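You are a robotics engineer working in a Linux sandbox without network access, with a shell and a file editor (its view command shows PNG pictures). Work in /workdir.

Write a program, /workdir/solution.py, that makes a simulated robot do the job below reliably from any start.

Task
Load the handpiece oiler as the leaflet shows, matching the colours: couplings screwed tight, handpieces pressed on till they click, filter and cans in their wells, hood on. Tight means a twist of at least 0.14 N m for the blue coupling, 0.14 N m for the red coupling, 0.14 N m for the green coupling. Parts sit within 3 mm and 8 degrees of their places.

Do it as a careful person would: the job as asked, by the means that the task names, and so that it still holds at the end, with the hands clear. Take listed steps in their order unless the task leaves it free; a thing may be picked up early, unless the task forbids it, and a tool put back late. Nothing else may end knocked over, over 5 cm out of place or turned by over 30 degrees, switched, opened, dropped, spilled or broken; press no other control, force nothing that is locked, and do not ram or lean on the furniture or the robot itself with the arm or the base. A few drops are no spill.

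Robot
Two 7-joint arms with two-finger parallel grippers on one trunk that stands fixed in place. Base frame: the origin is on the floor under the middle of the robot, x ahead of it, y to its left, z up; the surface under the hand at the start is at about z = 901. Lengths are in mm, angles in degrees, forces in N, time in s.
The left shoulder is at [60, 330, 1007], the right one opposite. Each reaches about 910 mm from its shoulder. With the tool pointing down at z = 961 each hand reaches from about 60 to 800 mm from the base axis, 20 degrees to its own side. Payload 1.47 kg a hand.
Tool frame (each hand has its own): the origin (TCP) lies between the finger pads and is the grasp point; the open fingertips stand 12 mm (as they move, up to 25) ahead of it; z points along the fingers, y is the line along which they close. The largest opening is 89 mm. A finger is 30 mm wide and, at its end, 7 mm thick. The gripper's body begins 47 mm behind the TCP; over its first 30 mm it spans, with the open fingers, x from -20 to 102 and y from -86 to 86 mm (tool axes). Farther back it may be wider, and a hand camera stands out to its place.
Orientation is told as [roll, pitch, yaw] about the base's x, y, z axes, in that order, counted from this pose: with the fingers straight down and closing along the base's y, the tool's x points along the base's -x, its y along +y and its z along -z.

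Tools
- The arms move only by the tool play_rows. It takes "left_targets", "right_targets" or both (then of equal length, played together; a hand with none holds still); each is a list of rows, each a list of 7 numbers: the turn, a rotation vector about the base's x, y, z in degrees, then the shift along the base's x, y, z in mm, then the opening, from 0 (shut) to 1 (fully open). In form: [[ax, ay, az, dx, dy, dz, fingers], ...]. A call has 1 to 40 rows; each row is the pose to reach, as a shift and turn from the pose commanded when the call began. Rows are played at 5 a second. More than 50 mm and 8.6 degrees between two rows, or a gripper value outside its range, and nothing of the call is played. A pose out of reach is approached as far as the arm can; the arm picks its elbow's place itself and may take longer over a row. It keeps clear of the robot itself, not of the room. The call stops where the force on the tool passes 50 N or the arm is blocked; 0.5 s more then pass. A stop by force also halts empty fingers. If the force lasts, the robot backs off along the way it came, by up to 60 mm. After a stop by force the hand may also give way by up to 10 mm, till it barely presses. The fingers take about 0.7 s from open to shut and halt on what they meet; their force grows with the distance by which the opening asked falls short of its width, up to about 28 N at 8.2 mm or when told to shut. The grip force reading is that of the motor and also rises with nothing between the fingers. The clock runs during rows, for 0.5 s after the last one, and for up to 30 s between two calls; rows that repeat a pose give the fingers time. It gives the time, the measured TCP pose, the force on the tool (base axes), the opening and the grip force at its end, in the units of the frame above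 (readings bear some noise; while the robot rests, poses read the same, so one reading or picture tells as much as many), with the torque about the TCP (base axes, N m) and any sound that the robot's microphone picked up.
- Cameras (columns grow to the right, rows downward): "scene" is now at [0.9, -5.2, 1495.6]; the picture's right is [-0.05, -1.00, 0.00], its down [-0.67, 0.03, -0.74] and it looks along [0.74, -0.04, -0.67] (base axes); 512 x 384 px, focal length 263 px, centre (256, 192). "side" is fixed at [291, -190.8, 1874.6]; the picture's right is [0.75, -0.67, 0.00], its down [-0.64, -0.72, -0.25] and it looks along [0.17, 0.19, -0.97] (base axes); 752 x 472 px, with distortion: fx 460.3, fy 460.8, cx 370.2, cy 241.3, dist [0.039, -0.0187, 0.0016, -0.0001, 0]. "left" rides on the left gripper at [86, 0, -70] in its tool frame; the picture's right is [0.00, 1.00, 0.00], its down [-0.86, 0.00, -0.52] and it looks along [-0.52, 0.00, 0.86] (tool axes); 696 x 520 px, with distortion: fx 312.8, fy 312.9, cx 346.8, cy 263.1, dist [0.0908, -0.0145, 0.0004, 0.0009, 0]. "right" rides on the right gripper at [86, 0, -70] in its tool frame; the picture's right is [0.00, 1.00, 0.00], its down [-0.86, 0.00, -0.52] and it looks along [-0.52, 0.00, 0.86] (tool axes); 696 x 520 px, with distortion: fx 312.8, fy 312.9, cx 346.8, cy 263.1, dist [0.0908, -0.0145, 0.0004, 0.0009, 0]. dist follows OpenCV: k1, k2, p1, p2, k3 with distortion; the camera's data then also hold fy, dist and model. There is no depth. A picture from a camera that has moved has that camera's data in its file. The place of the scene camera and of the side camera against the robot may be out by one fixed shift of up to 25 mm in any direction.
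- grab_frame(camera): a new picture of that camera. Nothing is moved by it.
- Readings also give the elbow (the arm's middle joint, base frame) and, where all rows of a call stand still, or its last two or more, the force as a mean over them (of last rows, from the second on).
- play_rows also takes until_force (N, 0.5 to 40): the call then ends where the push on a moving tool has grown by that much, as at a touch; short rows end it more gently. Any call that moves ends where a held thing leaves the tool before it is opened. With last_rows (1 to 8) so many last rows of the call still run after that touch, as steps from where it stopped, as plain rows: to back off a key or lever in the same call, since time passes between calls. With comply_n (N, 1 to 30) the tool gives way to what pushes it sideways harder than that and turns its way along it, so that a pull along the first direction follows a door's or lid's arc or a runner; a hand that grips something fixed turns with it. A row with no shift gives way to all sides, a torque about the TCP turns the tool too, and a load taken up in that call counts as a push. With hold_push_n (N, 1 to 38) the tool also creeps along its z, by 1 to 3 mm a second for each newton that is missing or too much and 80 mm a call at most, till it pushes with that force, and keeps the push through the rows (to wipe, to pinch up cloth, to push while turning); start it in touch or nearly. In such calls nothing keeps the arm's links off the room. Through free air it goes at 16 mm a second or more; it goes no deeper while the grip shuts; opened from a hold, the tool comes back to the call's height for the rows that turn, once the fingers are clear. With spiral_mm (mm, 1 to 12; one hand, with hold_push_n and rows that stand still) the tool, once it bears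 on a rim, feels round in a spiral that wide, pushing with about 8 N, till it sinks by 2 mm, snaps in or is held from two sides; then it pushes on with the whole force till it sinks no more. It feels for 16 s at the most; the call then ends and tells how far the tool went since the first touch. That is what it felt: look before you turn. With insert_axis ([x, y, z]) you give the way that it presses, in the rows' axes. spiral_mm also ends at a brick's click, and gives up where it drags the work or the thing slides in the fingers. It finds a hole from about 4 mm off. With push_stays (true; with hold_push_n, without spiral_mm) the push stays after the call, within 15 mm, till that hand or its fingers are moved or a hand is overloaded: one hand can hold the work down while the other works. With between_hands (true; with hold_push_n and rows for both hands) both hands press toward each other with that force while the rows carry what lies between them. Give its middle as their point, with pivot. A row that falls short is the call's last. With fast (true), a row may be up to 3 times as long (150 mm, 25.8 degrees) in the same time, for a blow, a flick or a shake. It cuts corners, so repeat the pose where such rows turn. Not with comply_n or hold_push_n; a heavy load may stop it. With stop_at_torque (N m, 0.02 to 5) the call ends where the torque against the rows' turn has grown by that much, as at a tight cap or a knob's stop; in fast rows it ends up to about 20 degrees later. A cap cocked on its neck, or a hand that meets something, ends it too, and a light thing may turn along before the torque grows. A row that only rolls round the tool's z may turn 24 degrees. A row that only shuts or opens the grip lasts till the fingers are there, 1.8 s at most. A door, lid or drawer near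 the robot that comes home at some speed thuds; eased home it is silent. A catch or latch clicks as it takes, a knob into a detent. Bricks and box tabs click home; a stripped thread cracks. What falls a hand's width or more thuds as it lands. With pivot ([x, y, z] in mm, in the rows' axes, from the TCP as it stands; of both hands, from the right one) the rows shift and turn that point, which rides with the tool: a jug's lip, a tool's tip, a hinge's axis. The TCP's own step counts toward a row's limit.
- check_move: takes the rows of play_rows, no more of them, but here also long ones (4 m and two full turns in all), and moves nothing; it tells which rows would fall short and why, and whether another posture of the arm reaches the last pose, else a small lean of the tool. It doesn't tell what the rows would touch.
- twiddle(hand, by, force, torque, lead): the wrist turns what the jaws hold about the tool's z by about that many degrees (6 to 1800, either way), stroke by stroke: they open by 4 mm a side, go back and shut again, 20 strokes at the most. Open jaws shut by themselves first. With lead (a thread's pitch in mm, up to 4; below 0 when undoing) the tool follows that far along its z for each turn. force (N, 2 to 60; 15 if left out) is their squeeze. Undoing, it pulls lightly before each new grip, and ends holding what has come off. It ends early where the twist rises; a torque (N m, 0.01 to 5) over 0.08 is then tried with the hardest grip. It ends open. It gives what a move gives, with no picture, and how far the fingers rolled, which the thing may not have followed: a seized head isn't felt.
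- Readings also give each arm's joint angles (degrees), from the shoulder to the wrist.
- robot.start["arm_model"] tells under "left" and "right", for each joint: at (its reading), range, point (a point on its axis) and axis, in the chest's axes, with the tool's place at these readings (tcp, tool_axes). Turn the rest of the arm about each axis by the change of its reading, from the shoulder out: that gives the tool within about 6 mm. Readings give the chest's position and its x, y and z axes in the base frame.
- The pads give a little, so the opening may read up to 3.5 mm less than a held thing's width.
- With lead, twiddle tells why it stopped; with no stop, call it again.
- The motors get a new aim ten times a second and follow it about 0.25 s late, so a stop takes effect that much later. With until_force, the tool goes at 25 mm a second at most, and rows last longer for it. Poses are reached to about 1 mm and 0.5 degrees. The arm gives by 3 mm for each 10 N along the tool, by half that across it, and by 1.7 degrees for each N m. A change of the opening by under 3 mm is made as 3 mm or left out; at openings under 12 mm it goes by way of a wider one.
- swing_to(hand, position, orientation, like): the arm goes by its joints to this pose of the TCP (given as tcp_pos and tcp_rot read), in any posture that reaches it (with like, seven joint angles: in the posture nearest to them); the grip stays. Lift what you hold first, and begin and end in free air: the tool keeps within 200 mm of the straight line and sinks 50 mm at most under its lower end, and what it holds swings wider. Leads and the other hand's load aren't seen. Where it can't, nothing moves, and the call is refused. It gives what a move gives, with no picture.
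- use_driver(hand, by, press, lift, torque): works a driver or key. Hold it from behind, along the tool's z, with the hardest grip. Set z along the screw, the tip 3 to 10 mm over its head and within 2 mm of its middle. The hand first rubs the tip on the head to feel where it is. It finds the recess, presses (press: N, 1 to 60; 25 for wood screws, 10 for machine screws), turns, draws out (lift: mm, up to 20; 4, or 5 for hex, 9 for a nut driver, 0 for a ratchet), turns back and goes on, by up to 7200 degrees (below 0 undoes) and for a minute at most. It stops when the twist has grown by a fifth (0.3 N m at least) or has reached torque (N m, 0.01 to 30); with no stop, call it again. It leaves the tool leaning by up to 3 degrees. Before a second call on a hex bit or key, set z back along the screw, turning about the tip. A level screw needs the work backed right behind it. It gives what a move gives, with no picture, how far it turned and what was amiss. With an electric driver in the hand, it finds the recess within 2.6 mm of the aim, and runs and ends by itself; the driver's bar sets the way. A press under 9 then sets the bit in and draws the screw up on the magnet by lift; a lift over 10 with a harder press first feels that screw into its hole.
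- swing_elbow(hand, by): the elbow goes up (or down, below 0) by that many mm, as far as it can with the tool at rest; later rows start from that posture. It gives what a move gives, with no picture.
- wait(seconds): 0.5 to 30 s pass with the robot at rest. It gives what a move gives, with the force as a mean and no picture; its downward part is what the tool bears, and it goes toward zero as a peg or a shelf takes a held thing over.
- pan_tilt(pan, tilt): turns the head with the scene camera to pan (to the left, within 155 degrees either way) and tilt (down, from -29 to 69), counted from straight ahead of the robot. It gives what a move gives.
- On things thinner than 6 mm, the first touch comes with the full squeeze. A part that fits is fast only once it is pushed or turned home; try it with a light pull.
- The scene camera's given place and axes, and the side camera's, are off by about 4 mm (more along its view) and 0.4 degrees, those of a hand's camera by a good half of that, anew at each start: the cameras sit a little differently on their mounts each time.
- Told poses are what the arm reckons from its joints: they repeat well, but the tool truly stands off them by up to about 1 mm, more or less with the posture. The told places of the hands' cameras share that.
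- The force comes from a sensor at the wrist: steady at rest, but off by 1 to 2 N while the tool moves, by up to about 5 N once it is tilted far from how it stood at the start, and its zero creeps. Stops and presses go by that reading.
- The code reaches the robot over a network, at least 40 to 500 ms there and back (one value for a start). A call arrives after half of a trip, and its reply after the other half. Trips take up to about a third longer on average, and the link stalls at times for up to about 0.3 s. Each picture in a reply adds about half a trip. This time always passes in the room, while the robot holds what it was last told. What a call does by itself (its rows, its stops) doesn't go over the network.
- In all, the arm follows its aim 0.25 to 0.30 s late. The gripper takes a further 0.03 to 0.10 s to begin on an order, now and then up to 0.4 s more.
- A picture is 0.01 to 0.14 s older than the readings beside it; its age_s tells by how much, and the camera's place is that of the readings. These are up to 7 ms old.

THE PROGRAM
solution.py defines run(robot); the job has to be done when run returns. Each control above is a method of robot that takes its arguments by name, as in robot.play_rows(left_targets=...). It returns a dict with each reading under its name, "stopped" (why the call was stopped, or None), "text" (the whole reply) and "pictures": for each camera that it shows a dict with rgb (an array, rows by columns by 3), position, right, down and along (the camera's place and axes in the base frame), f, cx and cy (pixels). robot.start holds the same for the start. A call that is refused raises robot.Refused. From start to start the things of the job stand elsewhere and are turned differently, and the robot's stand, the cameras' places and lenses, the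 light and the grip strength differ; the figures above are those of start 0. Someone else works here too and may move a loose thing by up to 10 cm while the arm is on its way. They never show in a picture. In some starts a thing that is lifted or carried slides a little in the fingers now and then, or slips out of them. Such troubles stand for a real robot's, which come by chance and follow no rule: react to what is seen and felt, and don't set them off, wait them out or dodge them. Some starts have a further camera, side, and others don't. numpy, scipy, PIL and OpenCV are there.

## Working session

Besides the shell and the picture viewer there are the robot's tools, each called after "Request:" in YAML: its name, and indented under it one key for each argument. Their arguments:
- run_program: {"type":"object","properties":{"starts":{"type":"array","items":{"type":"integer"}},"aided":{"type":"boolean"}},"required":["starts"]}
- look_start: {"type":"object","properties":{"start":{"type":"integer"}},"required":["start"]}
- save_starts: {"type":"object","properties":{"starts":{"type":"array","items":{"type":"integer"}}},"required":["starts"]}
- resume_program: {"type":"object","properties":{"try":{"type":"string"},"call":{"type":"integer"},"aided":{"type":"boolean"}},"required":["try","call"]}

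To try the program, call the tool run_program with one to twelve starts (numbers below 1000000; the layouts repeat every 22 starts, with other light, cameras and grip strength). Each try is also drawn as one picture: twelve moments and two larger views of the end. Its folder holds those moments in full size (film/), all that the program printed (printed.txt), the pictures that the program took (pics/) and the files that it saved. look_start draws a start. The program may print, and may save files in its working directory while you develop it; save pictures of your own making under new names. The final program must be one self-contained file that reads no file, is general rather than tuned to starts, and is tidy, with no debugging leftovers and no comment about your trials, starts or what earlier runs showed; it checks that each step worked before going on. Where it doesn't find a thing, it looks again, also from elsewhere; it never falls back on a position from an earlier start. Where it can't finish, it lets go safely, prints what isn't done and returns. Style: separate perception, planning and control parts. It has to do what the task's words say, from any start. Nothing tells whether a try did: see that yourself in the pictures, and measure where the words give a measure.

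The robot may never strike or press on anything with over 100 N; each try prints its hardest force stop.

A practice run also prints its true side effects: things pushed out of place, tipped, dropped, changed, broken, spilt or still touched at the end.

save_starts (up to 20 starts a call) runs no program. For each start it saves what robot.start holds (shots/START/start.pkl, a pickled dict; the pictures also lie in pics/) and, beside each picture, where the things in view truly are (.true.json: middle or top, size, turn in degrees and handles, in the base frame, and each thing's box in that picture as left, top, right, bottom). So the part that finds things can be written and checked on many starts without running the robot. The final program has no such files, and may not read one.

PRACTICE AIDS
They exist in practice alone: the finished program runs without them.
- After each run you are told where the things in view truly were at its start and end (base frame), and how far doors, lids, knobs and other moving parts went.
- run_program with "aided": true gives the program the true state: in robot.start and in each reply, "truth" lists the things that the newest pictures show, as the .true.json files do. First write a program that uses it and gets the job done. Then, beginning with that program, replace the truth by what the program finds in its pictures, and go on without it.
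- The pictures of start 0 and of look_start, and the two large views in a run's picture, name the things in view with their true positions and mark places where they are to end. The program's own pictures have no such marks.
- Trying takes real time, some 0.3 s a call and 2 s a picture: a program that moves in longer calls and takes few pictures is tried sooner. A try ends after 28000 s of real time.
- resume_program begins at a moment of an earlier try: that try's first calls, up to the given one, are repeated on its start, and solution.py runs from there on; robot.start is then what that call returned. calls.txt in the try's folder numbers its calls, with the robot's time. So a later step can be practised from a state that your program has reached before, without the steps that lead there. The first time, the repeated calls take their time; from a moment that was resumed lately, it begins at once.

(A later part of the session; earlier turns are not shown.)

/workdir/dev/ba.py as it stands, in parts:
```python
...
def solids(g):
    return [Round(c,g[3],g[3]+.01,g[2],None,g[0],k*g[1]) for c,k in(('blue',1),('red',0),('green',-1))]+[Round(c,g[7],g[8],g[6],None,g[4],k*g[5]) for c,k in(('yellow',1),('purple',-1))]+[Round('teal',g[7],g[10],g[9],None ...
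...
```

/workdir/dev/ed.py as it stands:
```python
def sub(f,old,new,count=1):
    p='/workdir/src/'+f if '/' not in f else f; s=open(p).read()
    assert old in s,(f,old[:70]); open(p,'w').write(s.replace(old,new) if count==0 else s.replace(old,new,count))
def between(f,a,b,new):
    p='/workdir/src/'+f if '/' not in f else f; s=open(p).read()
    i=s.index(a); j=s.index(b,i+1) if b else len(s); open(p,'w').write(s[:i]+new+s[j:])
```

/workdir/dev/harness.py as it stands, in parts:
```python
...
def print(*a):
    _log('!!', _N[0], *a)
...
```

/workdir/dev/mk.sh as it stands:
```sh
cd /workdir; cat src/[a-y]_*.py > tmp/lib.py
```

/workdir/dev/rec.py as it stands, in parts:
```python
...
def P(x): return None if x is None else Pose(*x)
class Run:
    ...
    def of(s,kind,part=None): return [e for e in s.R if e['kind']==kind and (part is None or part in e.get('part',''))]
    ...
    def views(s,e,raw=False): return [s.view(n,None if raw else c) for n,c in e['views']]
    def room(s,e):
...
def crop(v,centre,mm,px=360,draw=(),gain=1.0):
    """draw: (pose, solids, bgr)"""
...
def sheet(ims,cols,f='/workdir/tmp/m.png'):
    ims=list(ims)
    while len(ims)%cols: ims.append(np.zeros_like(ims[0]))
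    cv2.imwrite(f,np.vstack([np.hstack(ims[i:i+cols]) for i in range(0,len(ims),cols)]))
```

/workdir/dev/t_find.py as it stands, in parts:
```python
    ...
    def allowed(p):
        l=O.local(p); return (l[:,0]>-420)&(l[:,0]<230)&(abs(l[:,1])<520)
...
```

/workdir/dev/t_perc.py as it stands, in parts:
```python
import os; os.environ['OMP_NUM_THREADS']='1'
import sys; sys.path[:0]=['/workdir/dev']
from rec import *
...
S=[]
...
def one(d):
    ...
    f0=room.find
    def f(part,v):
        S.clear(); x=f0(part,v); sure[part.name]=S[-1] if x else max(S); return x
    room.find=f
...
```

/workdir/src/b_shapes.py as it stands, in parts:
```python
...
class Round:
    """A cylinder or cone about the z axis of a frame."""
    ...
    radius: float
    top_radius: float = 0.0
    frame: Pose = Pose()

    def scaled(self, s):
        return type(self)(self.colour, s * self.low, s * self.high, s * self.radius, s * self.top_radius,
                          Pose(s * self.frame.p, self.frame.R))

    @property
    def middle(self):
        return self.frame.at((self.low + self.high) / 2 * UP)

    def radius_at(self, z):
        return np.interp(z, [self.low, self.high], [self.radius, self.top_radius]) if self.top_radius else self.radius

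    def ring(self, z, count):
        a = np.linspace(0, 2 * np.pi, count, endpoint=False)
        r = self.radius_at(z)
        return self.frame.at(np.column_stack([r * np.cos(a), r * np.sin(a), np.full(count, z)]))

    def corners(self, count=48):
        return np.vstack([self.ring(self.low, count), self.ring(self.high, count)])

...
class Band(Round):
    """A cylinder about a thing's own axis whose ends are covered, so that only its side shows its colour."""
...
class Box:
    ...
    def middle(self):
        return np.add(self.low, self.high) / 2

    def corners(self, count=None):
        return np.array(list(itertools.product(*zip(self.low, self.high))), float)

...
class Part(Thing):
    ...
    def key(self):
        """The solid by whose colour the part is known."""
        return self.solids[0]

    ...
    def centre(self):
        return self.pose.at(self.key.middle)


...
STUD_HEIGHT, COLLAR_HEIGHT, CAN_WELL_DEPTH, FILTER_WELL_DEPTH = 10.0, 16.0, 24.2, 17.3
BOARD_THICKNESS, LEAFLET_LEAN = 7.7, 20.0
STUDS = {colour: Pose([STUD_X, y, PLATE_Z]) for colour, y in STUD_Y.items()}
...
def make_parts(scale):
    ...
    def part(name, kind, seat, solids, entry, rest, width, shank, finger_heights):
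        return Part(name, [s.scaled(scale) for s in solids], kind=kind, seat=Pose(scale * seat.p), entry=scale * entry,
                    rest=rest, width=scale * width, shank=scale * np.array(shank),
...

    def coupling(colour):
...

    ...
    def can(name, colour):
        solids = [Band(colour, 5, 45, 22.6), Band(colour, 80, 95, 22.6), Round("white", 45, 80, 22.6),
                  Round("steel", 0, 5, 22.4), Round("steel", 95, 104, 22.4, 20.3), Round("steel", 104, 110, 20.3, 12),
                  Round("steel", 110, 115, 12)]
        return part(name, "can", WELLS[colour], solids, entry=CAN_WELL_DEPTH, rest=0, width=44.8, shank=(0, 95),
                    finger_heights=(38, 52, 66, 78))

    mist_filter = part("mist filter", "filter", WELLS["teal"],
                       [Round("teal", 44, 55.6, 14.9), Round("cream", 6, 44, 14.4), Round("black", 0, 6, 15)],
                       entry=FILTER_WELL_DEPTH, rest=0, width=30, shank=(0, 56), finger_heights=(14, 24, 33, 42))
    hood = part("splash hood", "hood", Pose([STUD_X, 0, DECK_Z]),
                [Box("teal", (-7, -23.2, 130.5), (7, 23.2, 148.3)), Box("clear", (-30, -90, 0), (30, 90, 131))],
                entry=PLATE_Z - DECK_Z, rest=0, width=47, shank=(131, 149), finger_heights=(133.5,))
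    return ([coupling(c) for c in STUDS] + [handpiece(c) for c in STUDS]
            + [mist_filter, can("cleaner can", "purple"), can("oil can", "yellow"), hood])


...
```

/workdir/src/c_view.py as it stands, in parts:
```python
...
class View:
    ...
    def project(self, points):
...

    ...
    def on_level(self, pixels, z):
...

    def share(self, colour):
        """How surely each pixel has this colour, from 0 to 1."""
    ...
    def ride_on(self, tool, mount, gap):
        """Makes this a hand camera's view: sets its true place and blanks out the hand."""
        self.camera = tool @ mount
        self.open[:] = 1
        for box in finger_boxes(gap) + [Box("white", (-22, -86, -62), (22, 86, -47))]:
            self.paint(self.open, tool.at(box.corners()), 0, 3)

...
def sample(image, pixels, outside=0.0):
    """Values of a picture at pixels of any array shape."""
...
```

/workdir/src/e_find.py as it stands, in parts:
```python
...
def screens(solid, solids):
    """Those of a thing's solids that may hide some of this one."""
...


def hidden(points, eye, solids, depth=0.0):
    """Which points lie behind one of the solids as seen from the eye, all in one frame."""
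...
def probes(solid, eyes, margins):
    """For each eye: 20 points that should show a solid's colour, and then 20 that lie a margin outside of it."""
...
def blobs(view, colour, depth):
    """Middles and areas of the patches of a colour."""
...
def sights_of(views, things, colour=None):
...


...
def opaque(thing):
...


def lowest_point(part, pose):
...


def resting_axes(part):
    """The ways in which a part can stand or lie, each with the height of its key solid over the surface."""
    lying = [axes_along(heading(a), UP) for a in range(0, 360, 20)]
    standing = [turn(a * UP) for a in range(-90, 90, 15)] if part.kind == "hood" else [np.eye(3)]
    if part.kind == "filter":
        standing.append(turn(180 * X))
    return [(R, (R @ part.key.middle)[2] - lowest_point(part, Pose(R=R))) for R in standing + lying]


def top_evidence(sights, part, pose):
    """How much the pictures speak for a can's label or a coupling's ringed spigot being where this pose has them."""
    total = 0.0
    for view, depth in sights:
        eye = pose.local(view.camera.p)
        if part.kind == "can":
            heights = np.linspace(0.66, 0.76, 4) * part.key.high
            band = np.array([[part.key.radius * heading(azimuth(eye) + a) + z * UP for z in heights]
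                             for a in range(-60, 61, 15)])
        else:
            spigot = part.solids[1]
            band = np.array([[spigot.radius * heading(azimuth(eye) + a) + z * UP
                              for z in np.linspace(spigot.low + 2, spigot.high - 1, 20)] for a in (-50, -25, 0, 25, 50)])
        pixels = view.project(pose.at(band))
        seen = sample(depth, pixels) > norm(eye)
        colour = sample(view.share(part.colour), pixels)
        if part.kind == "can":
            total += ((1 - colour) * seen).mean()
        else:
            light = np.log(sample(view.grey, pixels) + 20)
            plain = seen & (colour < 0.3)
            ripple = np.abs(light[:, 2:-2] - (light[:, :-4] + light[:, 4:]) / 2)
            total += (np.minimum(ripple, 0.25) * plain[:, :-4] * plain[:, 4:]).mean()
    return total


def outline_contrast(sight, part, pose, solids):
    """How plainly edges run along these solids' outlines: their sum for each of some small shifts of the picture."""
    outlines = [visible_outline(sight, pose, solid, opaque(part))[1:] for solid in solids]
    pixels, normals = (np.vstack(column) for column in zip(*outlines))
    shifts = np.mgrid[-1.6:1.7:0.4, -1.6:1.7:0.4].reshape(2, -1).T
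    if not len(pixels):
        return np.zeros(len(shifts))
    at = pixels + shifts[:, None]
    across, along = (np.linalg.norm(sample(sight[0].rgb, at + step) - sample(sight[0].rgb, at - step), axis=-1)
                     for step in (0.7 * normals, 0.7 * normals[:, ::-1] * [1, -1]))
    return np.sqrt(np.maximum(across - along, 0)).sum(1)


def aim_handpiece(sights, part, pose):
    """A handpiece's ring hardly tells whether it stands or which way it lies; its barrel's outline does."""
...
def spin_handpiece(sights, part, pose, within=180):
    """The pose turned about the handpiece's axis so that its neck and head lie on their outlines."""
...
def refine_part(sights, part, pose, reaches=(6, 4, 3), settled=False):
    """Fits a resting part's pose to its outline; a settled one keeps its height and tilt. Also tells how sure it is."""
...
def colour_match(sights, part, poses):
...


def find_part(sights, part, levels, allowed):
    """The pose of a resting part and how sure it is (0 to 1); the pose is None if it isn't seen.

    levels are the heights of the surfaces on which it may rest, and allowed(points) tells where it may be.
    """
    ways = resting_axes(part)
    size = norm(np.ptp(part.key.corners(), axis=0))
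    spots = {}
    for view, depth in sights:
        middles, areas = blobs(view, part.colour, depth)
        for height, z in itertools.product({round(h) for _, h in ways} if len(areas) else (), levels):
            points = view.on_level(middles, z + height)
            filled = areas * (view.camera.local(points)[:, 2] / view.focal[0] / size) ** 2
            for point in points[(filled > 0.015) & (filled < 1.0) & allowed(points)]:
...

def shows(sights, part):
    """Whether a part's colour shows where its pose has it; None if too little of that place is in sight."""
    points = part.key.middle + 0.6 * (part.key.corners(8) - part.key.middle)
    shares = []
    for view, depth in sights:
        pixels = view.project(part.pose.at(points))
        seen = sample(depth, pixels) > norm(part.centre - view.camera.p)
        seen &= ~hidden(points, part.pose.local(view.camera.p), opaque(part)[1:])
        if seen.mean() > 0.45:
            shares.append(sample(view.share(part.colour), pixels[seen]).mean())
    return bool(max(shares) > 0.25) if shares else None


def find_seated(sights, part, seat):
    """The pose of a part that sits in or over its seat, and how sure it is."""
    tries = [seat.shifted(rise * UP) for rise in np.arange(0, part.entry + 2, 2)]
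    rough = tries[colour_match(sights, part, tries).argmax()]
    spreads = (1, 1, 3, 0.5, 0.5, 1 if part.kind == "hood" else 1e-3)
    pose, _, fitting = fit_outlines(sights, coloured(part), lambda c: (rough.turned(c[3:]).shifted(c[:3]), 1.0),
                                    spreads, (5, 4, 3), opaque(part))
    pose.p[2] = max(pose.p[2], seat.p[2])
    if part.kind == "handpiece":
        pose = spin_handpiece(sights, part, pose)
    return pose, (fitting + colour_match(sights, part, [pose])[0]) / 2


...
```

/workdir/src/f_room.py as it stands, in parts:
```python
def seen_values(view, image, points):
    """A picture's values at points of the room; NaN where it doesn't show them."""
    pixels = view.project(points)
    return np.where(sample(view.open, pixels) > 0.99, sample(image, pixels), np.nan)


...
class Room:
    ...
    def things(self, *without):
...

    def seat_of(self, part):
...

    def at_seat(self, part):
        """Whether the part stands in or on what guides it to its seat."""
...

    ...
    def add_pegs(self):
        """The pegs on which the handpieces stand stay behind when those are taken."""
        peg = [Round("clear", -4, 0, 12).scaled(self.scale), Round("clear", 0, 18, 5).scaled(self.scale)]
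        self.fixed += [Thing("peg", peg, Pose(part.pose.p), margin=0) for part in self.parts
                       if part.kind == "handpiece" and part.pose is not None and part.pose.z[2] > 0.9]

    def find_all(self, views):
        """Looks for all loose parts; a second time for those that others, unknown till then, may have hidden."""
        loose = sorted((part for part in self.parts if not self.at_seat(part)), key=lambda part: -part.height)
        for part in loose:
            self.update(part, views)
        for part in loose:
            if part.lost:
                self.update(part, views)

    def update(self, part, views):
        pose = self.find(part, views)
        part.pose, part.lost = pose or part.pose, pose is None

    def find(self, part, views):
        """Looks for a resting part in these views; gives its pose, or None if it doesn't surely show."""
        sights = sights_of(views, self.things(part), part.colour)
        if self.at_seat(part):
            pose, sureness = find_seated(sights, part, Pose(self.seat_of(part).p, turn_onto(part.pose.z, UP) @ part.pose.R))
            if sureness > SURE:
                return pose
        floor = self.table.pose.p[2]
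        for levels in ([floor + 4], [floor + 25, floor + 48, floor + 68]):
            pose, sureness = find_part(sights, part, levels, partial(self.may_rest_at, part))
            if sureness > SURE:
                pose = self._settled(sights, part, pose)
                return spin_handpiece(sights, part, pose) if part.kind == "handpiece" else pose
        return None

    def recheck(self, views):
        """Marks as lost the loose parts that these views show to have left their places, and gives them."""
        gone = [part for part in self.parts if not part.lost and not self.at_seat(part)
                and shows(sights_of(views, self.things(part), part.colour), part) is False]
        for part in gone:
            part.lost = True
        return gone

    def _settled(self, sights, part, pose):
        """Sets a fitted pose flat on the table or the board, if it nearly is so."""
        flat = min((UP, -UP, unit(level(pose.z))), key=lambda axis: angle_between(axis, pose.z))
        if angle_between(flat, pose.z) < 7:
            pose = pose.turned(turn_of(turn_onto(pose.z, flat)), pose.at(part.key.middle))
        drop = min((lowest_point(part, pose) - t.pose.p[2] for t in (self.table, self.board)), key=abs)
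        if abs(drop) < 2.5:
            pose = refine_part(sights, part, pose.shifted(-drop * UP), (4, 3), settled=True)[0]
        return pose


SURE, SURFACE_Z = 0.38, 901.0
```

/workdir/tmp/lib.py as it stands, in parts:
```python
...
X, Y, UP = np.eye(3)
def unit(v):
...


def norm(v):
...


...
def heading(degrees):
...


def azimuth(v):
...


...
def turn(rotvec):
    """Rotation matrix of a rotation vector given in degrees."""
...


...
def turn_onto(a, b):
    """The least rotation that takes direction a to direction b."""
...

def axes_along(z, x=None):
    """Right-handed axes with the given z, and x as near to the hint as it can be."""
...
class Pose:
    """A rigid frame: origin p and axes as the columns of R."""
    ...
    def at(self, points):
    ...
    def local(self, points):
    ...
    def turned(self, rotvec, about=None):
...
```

View /workdir/tmp/m.png

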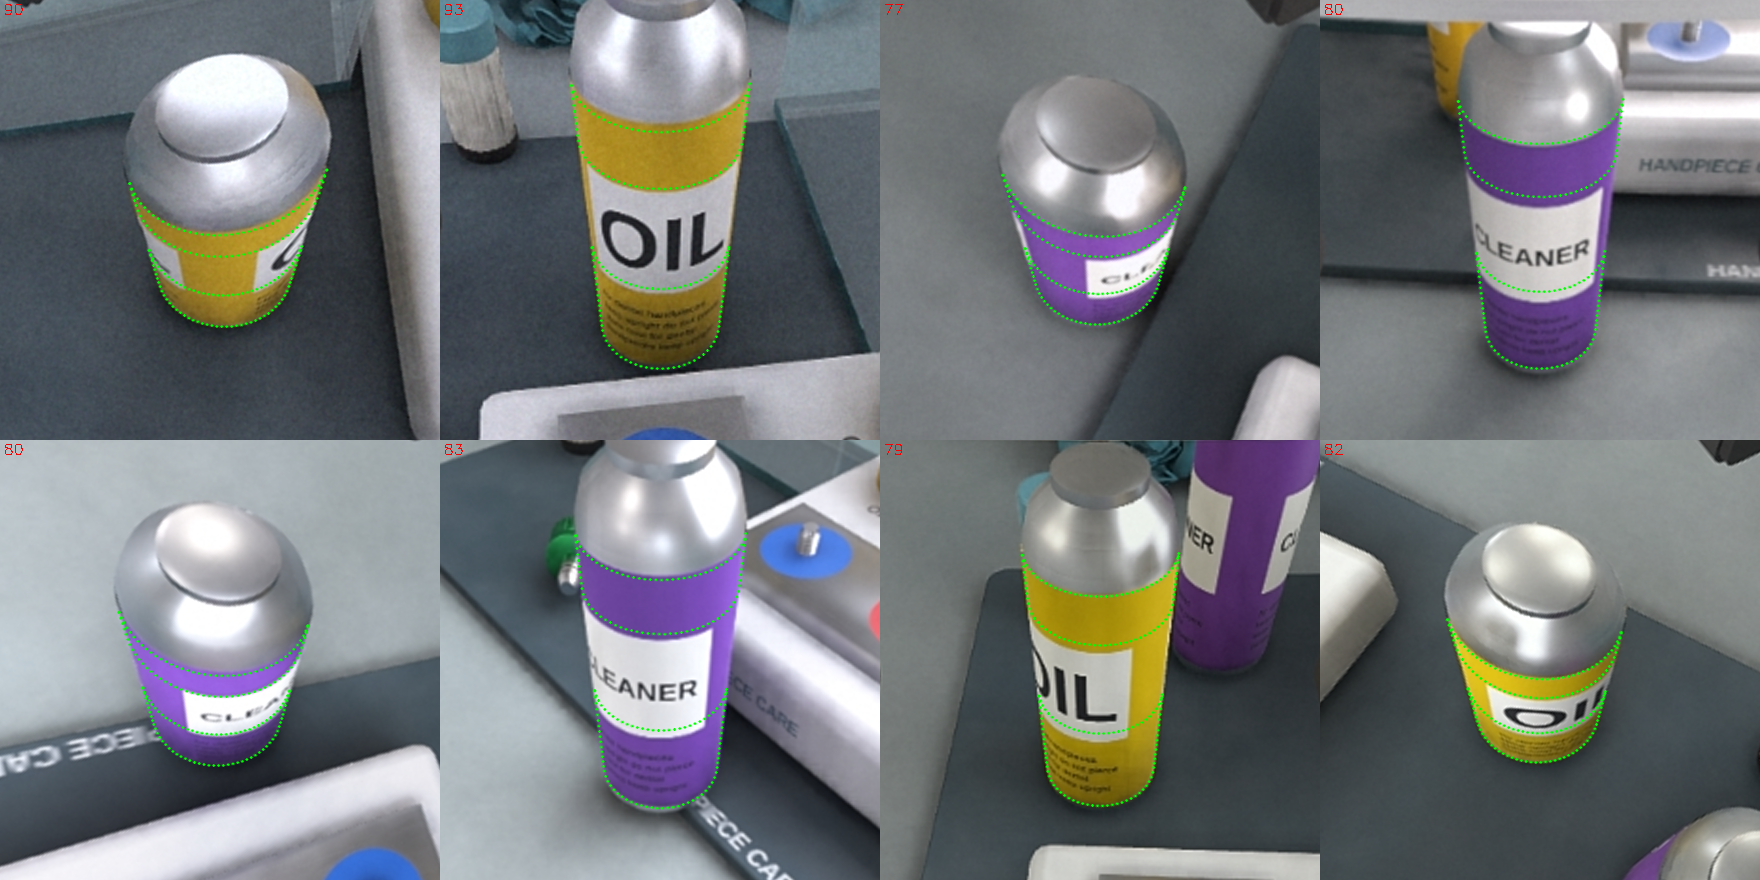

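```bash
cd /workdir && python3 - <<'E'
import sys; sys.path[:0]=['/workdir/dev']
from ed import *
sub('b_shapes.py','Band(colour, 5, 45, 22.6), Band(colour, 80, 95, 22.6), Round("white", 45, 80, 22.6)','Band(colour, 4, 42.5, 22.6), Band(colour, 78, 95, 22.6), Round("white", 42.5, 78, 22.6)')
sub('b_shapes.py','Round("steel", 0, 5, 22.4)','Round("steel", 0, 4, 22.4)')
sub('b_shapes.py','BOARD_THICKNESS, LEAFLET_LEAN = 7.7, 20.0','BOARD_THICKNESS, PEG_BASE, LEAFLET_LEAN = 7.7, 4.0, 20.0')
between('e_find.py','def top_evidence(','def outline_contrast(','''def spigot_evidence(sights, coupling, pose):
    """How much the pictures speak for a coupling's ringed spigot being where this pose has it."""
    spigot, total = coupling.solids[1], 0.0
    for view, depth in sights:
        eye = pose.local(view.camera.p)
        lines = np.array([[spigot.radius * heading(azimuth(eye) + a) + z * UP
                           for z in np.linspace(spigot.low + 2, spigot.high - 1, 20)] for a in (-50, -25, 0, 25, 50)])
        pixels = view.project(pose.at(lines))
        plain = (sample(depth, pixels) > norm(eye)) & (sample(view.share(coupling.colour), pixels) < 0.3)
        light = np.log(sample(view.grey, pixels) + 20)
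        ripple = np.abs(light[:, 2:-2] - (light[:, :-4] + light[:, 4:]) / 2)
        total += (np.minimum(ripple, 0.25) * plain[:, :-4] * plain[:, 4:]).mean()
    return total


''')
between('e_find.py','def resting_axes(','def spigot_evidence(','''def resting_poses(part):
    """The ways in which a part can stand or lie on a surface at height 0."""
    lying = [axes_along(heading(a), UP) for a in range(0, 360, 20)]
    standing = [turn(a * UP) for a in range(-90, 90, 15)] if part.kind == "hood" else [np.eye(3)]
    if part.kind == "filter":
        standing.append(turn(180 * X))
    return [Pose(-lowest_point(part, Pose(R=R)) * UP, R) for R in standing + lying]


''')
between('e_find.py','    ways = resting_axes(part)','def shows(','''    ways = resting_poses(part)
    size = norm(np.ptp(part.key.corners(), axis=0))
    marks = [(way.R, way.at(solid.middle) - way.p, round(way.at(solid.middle)[2]))
             for way in ways for solid in part.solids if solid.colour == part.colour]
    spots = {}
    for view, depth in sights:
        middles, areas = blobs(view, part.colour, depth)
        for height, z in itertools.product({mark[2] for mark in marks} if len(areas) else (), levels):
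            points = view.on_level(middles, z + height)
            filled = areas * (view.camera.local(points)[:, 2] / view.focal[0] / size) ** 2
            for point in points[(filled > 0.015) & (filled < 1.3) & allowed(points)]:
                spots.setdefault((height, *np.round(point / 6)), (point, view.camera.p - point))

    def bulge(axis, sight):
        """A band shows on the near side of its middle."""
        return 0.75 * part.key.radius * unit(sight - (sight @ axis) * axis) if isinstance(part.key, Band) else 0

    tries = [Pose(point - bulge(R[:, 2], sight) - offset, R) for (height, *_), (point, sight) in spots.items()
             for R, offset, own_height in marks if own_height == height]
    if not tries:
        return None, 0.0
    best = []
    for index in np.argsort(-colour_match(sights, part, tries))[:80]:
        pose = tries[index]
        if len(best) < 5 and all(norm(pose.at(part.key.middle) - b.at(part.key.middle)) > size / 2
                                 or abs(pose.z @ b.z) < 0.85 for b in best):
            best.append(pose)
    pose, sureness = max((refine_part(sights, part, pose, (size / 5, 5, 3)) for pose in best), key=lambda fit: fit[1])
    if abs(pose.z[2]) < 0.8 and part.kind == "coupling":
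        turned_over = pose.turned(180 * pose.x, pose.at(part.key.middle))
        pose = max(pose, turned_over, key=lambda p: spigot_evidence(sights, part, p))
    elif abs(pose.z[2]) < 0.8 and part.kind == "handpiece":
        pose = aim_handpiece(sights, part, pose)
    return pose, sureness


''')
between('e_find.py','def shows(','def find_seated(','''def shows(sights, part):
    """Whether a part's colour shows where its pose has it; None if too little of that place is in sight."""
    shares = []
    for (view, depth), solid in itertools.product(sights, [s for s in part.solids if s.colour == part.colour]):
        eye = part.pose.local([view.camera.p])
        points = probes(solid, eye, np.zeros(1))[0, :20]
        pixels = view.project(part.pose.at(points))
        seen = (sample(depth, pixels) > norm(eye - solid.middle)) & ~hidden(points, eye, screens(solid, opaque(part)))
        if seen.mean() > 0.6 and cv2.minAreaRect(pixels.astype(np.float32))[1] > (4, 4):
            shares.append(sample(cv2.dilate(view.share(part.colour), np.ones((5, 5))), pixels[seen]).mean())
    return bool(max(shares) > 0.35) if shares else None


''')
sub('e_find.py','cv2.minAreaRect(pixels.astype(np.float32))[1] > (4, 4)','min(cv2.minAreaRect(pixels.astype(np.float32))[1]) > 3')
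sub('f_room.py','''        drop = min((lowest_point(part, pose) - t.pose.p[2] for t in (self.table, self.board)), key=abs)
''','''        on_peg = part.kind == "handpiece" and pose.z[2] > 0.9
        surfaces = (self.table.pose.p[2], self.board.pose.p[2] + on_peg * PEG_BASE * self.scale)
        drop = min((lowest_point(part, pose) - z for z in surfaces), key=abs)
''')
sub('f_room.py','Round("clear", -4, 0, 12)','Round("clear", -PEG_BASE, 0, 12)')
E
sh dev/mk.sh; time python3 dev/t_perc.py '013*' '012*'
```

```text
013_start11 C33 blue coupling [ 1.9  2.2 -1.4] t0 y0 s0.91; C72 green handpiece [-11.5  -0.6  -7.8] t0 y-176 s0.48; C93 oil can [ 0.2  1.5 -2.3] t0 y0 s0.78
013_start17 C59 red handpiece [-4.3  2.2 -6.7] t0 y10 s0.43; recheck red handpiece @80; C80 cleaner can [ 0.8  1.3 -2.3] t0 y0 s0.77; C86 oil can LOST 0.29
013_start19 S green handpiece [ 2.   0.8 -0.5] t0 y13 s0.71; C68 green handpiece [-2.7  4.4 -4.9] t0 y20 s0.51; C95 splash hood [-0.5  0.4 -5.2] t0 y-1 s0.74
013_start2 S blue handpiece [-158.7  107.6    6.5] t0 y-32 s0.45; S mist filter LOST 0.18; recheck red handpiece @43; C49 green coupling [-0.7 -0.9  2.9] t0 y0 s0.92; C55 blue handpiece [ 2.   4.9 -6.1] t0 y16 s0.50; recheck red coupling @77; recheck blue coupling @85; recheck green coupling @85
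013_start21 C33 blue coupling [ 0.8 -2.2 -1.3] t0 y0 s0.91
013_start23 S blue coupling LOST 0.32; S blue handpiece [-242.4 -131.1  -11.6] t0 y-79 s0.48; C48 green coupling [ 9.3 -1.7 -0.1] t-0 y0 s0.56; recheck red handpiece @96
013_start3 S red handpiece [ 0.8  0.6 -0.7] t0 y-8 s0.76; recheck cleaner can @34; C93 cleaner can [-1.5  3.8  4.5] t3 y0 s0.40
013_start32 S blue handpiece [ 98.7 -47.5 -51. ] t90 y-162 s0.45; C33 blue coupling [ 2.  -0.5 -1.6] t0 y0 s0.79; C64 red handpiece [-7.3  8.2 -6. ] t0 y71 s0.62; C86 cleaner can [-0.9  1.3 -2. ] t0 y0 s0.73; C92 oil can LOST 0.22; recheck red handpiece @98
013_start4 S red handpiece [0.6 0.4 0.1] t0 y7 s0.66; C57 red handpiece [-0.8  3.1 -6.2] t0 y12 s0.63
013_start6 C70 green handpiece [-0.1  0.  -0.7] t0 y6 s0.75
013_start7 C66 green handpiece [ 1.   4.8 -6.9] t0 y8 s0.47; C85 oil can LOST 0.13
013_start9 C76 green handpiece [-1.8 -0.3 -1.8] t0 y-10 s0.59
012_start0 
012_start13 
012_start14 
012_start2 S blue handpiece [-161.5  110.9  -12.3] t0 y117 s0.38; S mist filter LOST 0.18
012_start3 S cleaner can [-0.9  5.4  1.7] t3 y0 s0.41
012_start5 S blue handpiece [-169.1  -90.2  -50.5] t90 y85 s0.49
S coupling 54 lost 1 sure [78. 91.] xy [1.1 2.2] z [-1.6 -0.8  0.3] yaw [0. 0.]
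S handpiece 54 lost 0 sure [47. 73.] xy [1.3 3.8] z [-1.8 -0.7  0.3] yaw [ 2.  11.5]
S filter 18 lost 2 sure [18. 82.] xy [0.9 2. ] z [-1.6 -0.8  0.1] yaw [0. 0.]
S can 36 lost 0 sure [52. 72.] xy [1.  1.7] z [-2.3 -1.3  0.4] yaw [0. 0.]
S hood 18 lost 0 sure [63. 82.] xy [0.9 1.5] z [-1.8 -1.1 -0.4] yaw [0.4 1.4]
C coupling 36 lost 0 sure [66. 91.] xy [1.  2.3] z [-1.5 -0.9  0.7] yaw [0. 0.]
C handpiece 10 lost 0 sure [45. 55.] xy [ 4.8 11.1] z [-7.  -6.  -0.7] yaw [11.  81.5]
C filter 12 lost 0 sure [67. 84.] xy [0.7 1.3] z [-1.4 -0.8  0.3] yaw [0. 0.]
C can 24 lost 3 sure [23. 74.] xy [0.8 1.5] z [-2.  -1.3  0.6] yaw [0. 0.]
C hood 12 lost 0 sure [74. 83.] xy [0.6 1.6] z [-1.9 -1.2 -0.3] yaw [0.6 0.6]
real	1m43.236s
user	3m16.403s
sys	0m1.253s
```

```bash
cd /workdir && python3 - <<'E'
import sys; sys.path[:0]=['/workdir/dev']
from ed import *
between('e_find.py','    size = norm(np.ptp(part.key.corners(), axis=0))\n    marks','    spots = {}','''    size = norm(np.ptp(np.vstack([s.corners() for s in part.marks]), axis=0))
    middles = np.unique(np.linspace(part.marks[0].middle, part.marks[-1].middle, 5), axis=0)
    marks = [(way.R, way.R @ middle, round(way.at(middle)[2])) for way in ways for middle in middles]
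''')
sub('e_find.py','(filled > 0.015) & (filled < 1.3)','(filled > 0.012) & (filled < 1.0)')
sub('e_find.py','[s for s in part.solids if s.colour == part.colour]','part.marks')
sub('b_shapes.py','''    @property
    def height(self):''','''    @property
    def marks(self):
        return [s for s in self.solids if s.colour == self.colour]

    @property
    def height(self):''')
sub('b_shapes.py','return self.pose.at(self.key.middle)','return self.pose.at(np.mean([s.middle for s in self.marks], 0))')
sub('e_find.py','> size / 2\n                                 or abs(pose.z @ b.z) < 0.85','> 12\n                                 or pose.z @ b.z < 0.85')
sub('e_find.py','len(best) < 5','len(best) < 6')
sub('e_find.py','(size / 5, 5, 3)','(min(size / 4, 14), 5, 3)')
between('f_room.py','    def find_all(','    def recheck(','''    def find_all(self, views):
        """Looks for all loose parts: first for those that show plainly, which then can't be taken for others."""
        loose = sorted((part for part in self.parts if not self.at_seat(part)), key=lambda part: -part.height)
        for part in loose:
            self.update(part, views, PLAIN)
        for least, part in itertools.product((PLAIN, SURE), loose):
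            if part.lost:
                self.update(part, views, least)

    def update(self, part, views, least=SURE):
        pose = self.find(part, views, least)
        part.pose, part.lost = pose or part.pose, pose is None

    def find(self, part, views, least):
        """Looks for a resting part in these views; gives its pose, or None if it doesn't show as surely as that."""
        sights = sights_of(views, [t for t in self.things(part) if not getattr(t, "lost", False)], part.colour)
        if self.at_seat(part):
            pose, sureness = find_seated(sights, part, Pose(self.seat_of(part).p, turn_onto(part.pose.z, UP) @ part.pose.R))
            if sureness > least:
                return pose
        for levels in (self._surfaces(part), self.table.pose.p[2] + np.array([25, 48, 68])):
            pose, sureness = find_part(sights, part, levels, partial(self.may_rest_at, part))
            if sureness > least:
                pose = self._settled(sights, part, pose)
                return spin_handpiece(sights, part, pose) if part.kind == "handpiece" else pose
        return None

    def _surfaces(self, part):
        table, board = self.table.pose.p[2], self.board.pose.p[2]
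        return [table, board] + [board + PEG_BASE * self.scale] * (part.kind == "handpiece")

''')
sub('f_room.py','''        on_peg = part.kind == "handpiece" and pose.z[2] > 0.9
        surfaces = (self.table.pose.p[2], self.board.pose.p[2] + on_peg * PEG_BASE * self.scale)
''','''        surfaces = self._surfaces(part)[::2 if part.kind == "handpiece" and pose.z[2] > 0.9 else 1]
''')
sub('f_room.py','\n\nSURE, SURFACE_Z = 0.38, 901.0\n','')
sub('f_room.py','def seen_values(','''SURFACE_Z = 901.0
SURE, PLAIN = 0.38, 0.6  # how well a part's model has to match the pictures: at the least, and to be beyond doubt


def seen_values(''')
sub('/workdir/dev/t_perc.py','def f(part,v):\n        S.clear(); x=f0(part,v)','def f(part,v,l):\n        S.clear(); x=f0(part,v,l)')
E
sh dev/mk.sh; time python3 dev/t_perc.py '013*' '012*'
```

```text
013_start11 C33 blue coupling [ 1.9  2.2 -1.4] t0 y0 s0.91; C93 oil can [ 0.2  1.5 -2.3] t0 y0 s0.78
013_start17 C45 green coupling [ 1.4 -1.7 -2.1] t0 y0 s0.71; C59 red handpiece [ -8.    1.3 -12.6] t0 y-9 s0.47; recheck red handpiece @80; C80 cleaner can [ 0.8  1.3 -2.3] t0 y0 s0.78
013_start19 S green handpiece [ 2.   0.9 -0.5] t0 y13 s0.71; C68 green handpiece [ 0.3  0.5 -0.5] t0 y-10 s0.88; C95 splash hood [-0.5  0.4 -5.2] t0 y-1 s0.74
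013_start2 S mist filter LOST 0.18; recheck red handpiece @43; C49 green coupling [-0.6 -1.   3. ] t0 y0 s0.92; recheck red coupling @77; recheck blue coupling @85; recheck green coupling @85
013_start21 C33 blue coupling [ 0.9 -2.5 -1.3] t0 y0 s0.91
013_start23 
013_start3 S red handpiece [ 0.8  0.6 -0.7] t0 y-8 s0.76; recheck cleaner can @34
013_start32 C33 blue coupling [ 2.1 -0.5 -1.6] t0 y0 s0.82; recheck blue handpiece @64; C86 cleaner can [-0.9  1.3 -2. ] t0 y0 s0.73
013_start4 S red handpiece [0.7 0.4 0.1] t0 y7 s0.70; S green handpiece [-1.8  4.3  2.7] t0 y6 s0.65; recheck green handpiece @57; C57 red handpiece [0.3 0.4 0.1] t0 y5 s0.64
013_start6 C70 green handpiece [-0.1  0.  -0.7] t0 y6 s0.73
013_start7 
013_start9 C76 green handpiece [0.  0.3 2.1] t0 y9 s0.81
012_start0 
012_start13 
012_start14 
012_start2 S mist filter LOST 0.18
012_start3 
012_start5 
S coupling 54 lost 0 sure [80. 91.] xy [1.  2.2] z [-1.6 -0.8  0.3] yaw [0. 0.]
S handpiece 54 lost 0 sure [65. 74.] xy [1.1 2.1] z [-1.1 -0.5  0.3] yaw [2. 6.]
S filter 18 lost 2 sure [18. 82.] xy [0.9 1.9] z [-1.6 -0.8  0.1] yaw [0. 0.]
S can 36 lost 0 sure [63. 72.] xy [1.  1.7] z [-2.4 -1.3  0.2] yaw [0. 0.]
S hood 18 lost 0 sure [66. 82.] xy [0.9 1.8] z [-1.7 -1.  -0.2] yaw [0.3 0.9]
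C coupling 36 lost 0 sure [80. 91.] xy [0.9 2.2] z [-1.6 -1.   0.5] yaw [0. 0.]
C handpiece 10 lost 0 sure [55. 77.] xy [0.6 2. ] z [-2.1 -0.4  0.3] yaw [4.5 9.1]
C filter 12 lost 0 sure [68. 84.] xy [0.7 1.3] z [-1.4 -0.8  0.3] yaw [0. 0.]
C can 24 lost 0 sure [68. 75.] xy [1.  1.5] z [-2.  -1.2  0.5] yaw [0. 0.]
C hood 12 lost 0 sure [74. 84.] xy [0.6 1.6] z [-1.9 -1.2 -0.3] yaw [0.6 0.6]
real	1m57.647s
user	3m49.185s
sys	0m1.599s
```

```bash
cd /workdir && cat > tmp/a.py <<'E'
import sys; sys.path[:0]=['/workdir/dev']
from rec import *
ims=[]
for run,L in(('013_start2',(('red handpiece',43),('red coupling',77),('blue coupling',85))),('013_start3',(('cleaner can',34),)),('013_start32',(('blue handpiece',64),)),('013_start4',(('green handpiece',57),))):
    r=Run(run); e=r.of('find')[0]; room=r.room(e); room.find_all(r.views(e,True))
    for name,n in L:
        p=room.P[name]; e2=r.at(n,'find')
        for v in r.views(e2,True):
            s=shows(sights_of([v],room.things(p),p.colour),p)
            if s is False: ims.append(crop(v,p.centre,80,300,[(p.pose,p.marks,(0,255,255))])); print(run,name,v.project(p.centre))
sheet(ims,4)
E
python3 tmp/a.py
```

```text
013_start2 red handpiece [308.2  90.3]
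013_start2 red coupling [ 40.7 319.9]
013_start2 blue coupling [259.3 495.6]
013_start3 cleaner can [485.7 480.6]
013_start32 blue handpiece [313.9  58.3]
013_start4 green handpiece [326.7 154.7]
```

View /workdir/tmp/m.png

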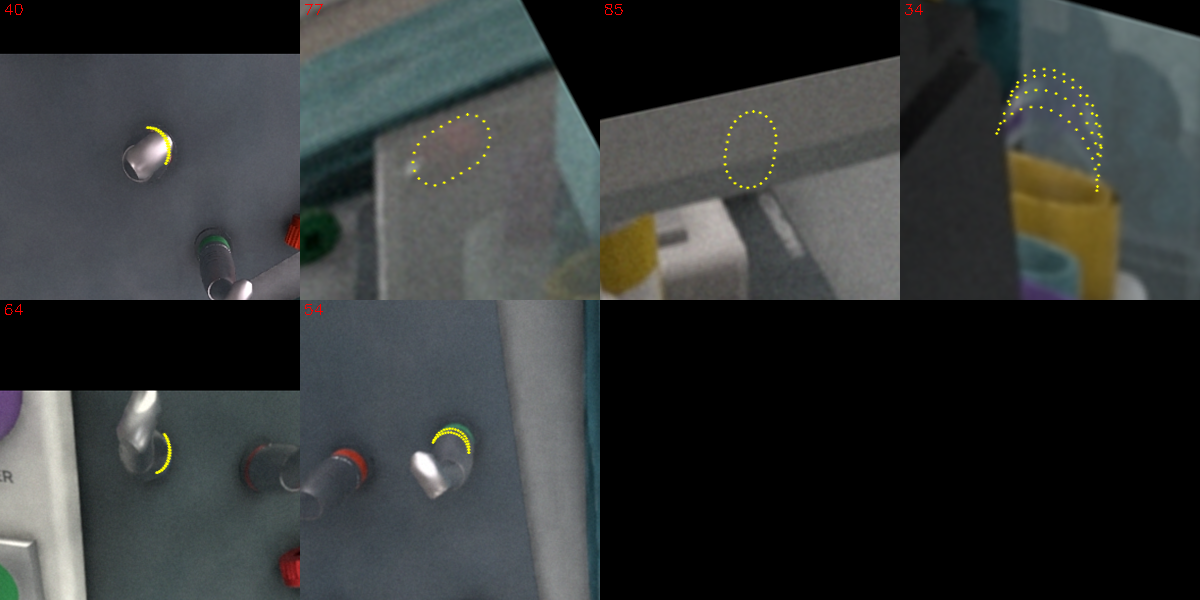

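```bash
cd /workdir && python3 - <<'E'
import sys; sys.path[:0]=['/workdir/dev']
from ed import *
sub('b_shapes.py','Box("clear", (-30, -90, 0), (30, 90, 131))','Box("smoky", (-30, -90, 0), (30, 90, 131))')
sub('c_view.py','Box("white", (-22, -86, -62), (22, 86, -47))','Box("white", (-27, -86, -62), (27, 86, -46))')
sub('e_find.py','''        if seen.mean() > 0.6 and min(cv2.minAreaRect(pixels.astype(np.float32))[1]) > 3:''','''        end_on = isinstance(solid, Band) and abs(unit(eye - solid.middle)[0, 2]) > 0.88
        if seen.mean() > 0.6 and not end_on:''')
E
sh dev/mk.sh; cat > tmp/a.py <<'E'
import sys; sys.path[:0]=['/workdir/dev']
from rec import *
ims=[]
for run,n in(('013_start2',85),('013_start3',34),('012_start13',None),('012_start5',None)):
    r=Run(run)
    if n is None: n=r.of('held')[0 if '13' in run else -1]['views'][-1][0]
    v=r.view(n); im=v.raw[:,:,::-1].copy(); c,_=cv2.findContours((v.open<.5).astype(np.uint8),cv2.RETR_LIST,cv2.CHAIN_APPROX_NONE); cv2.drawContours(im,c,-1,(0,255,255),1); ims.append(im)
sheet(ims,2)
E
python3 tmp/a.py
```

```text
(no output)
```

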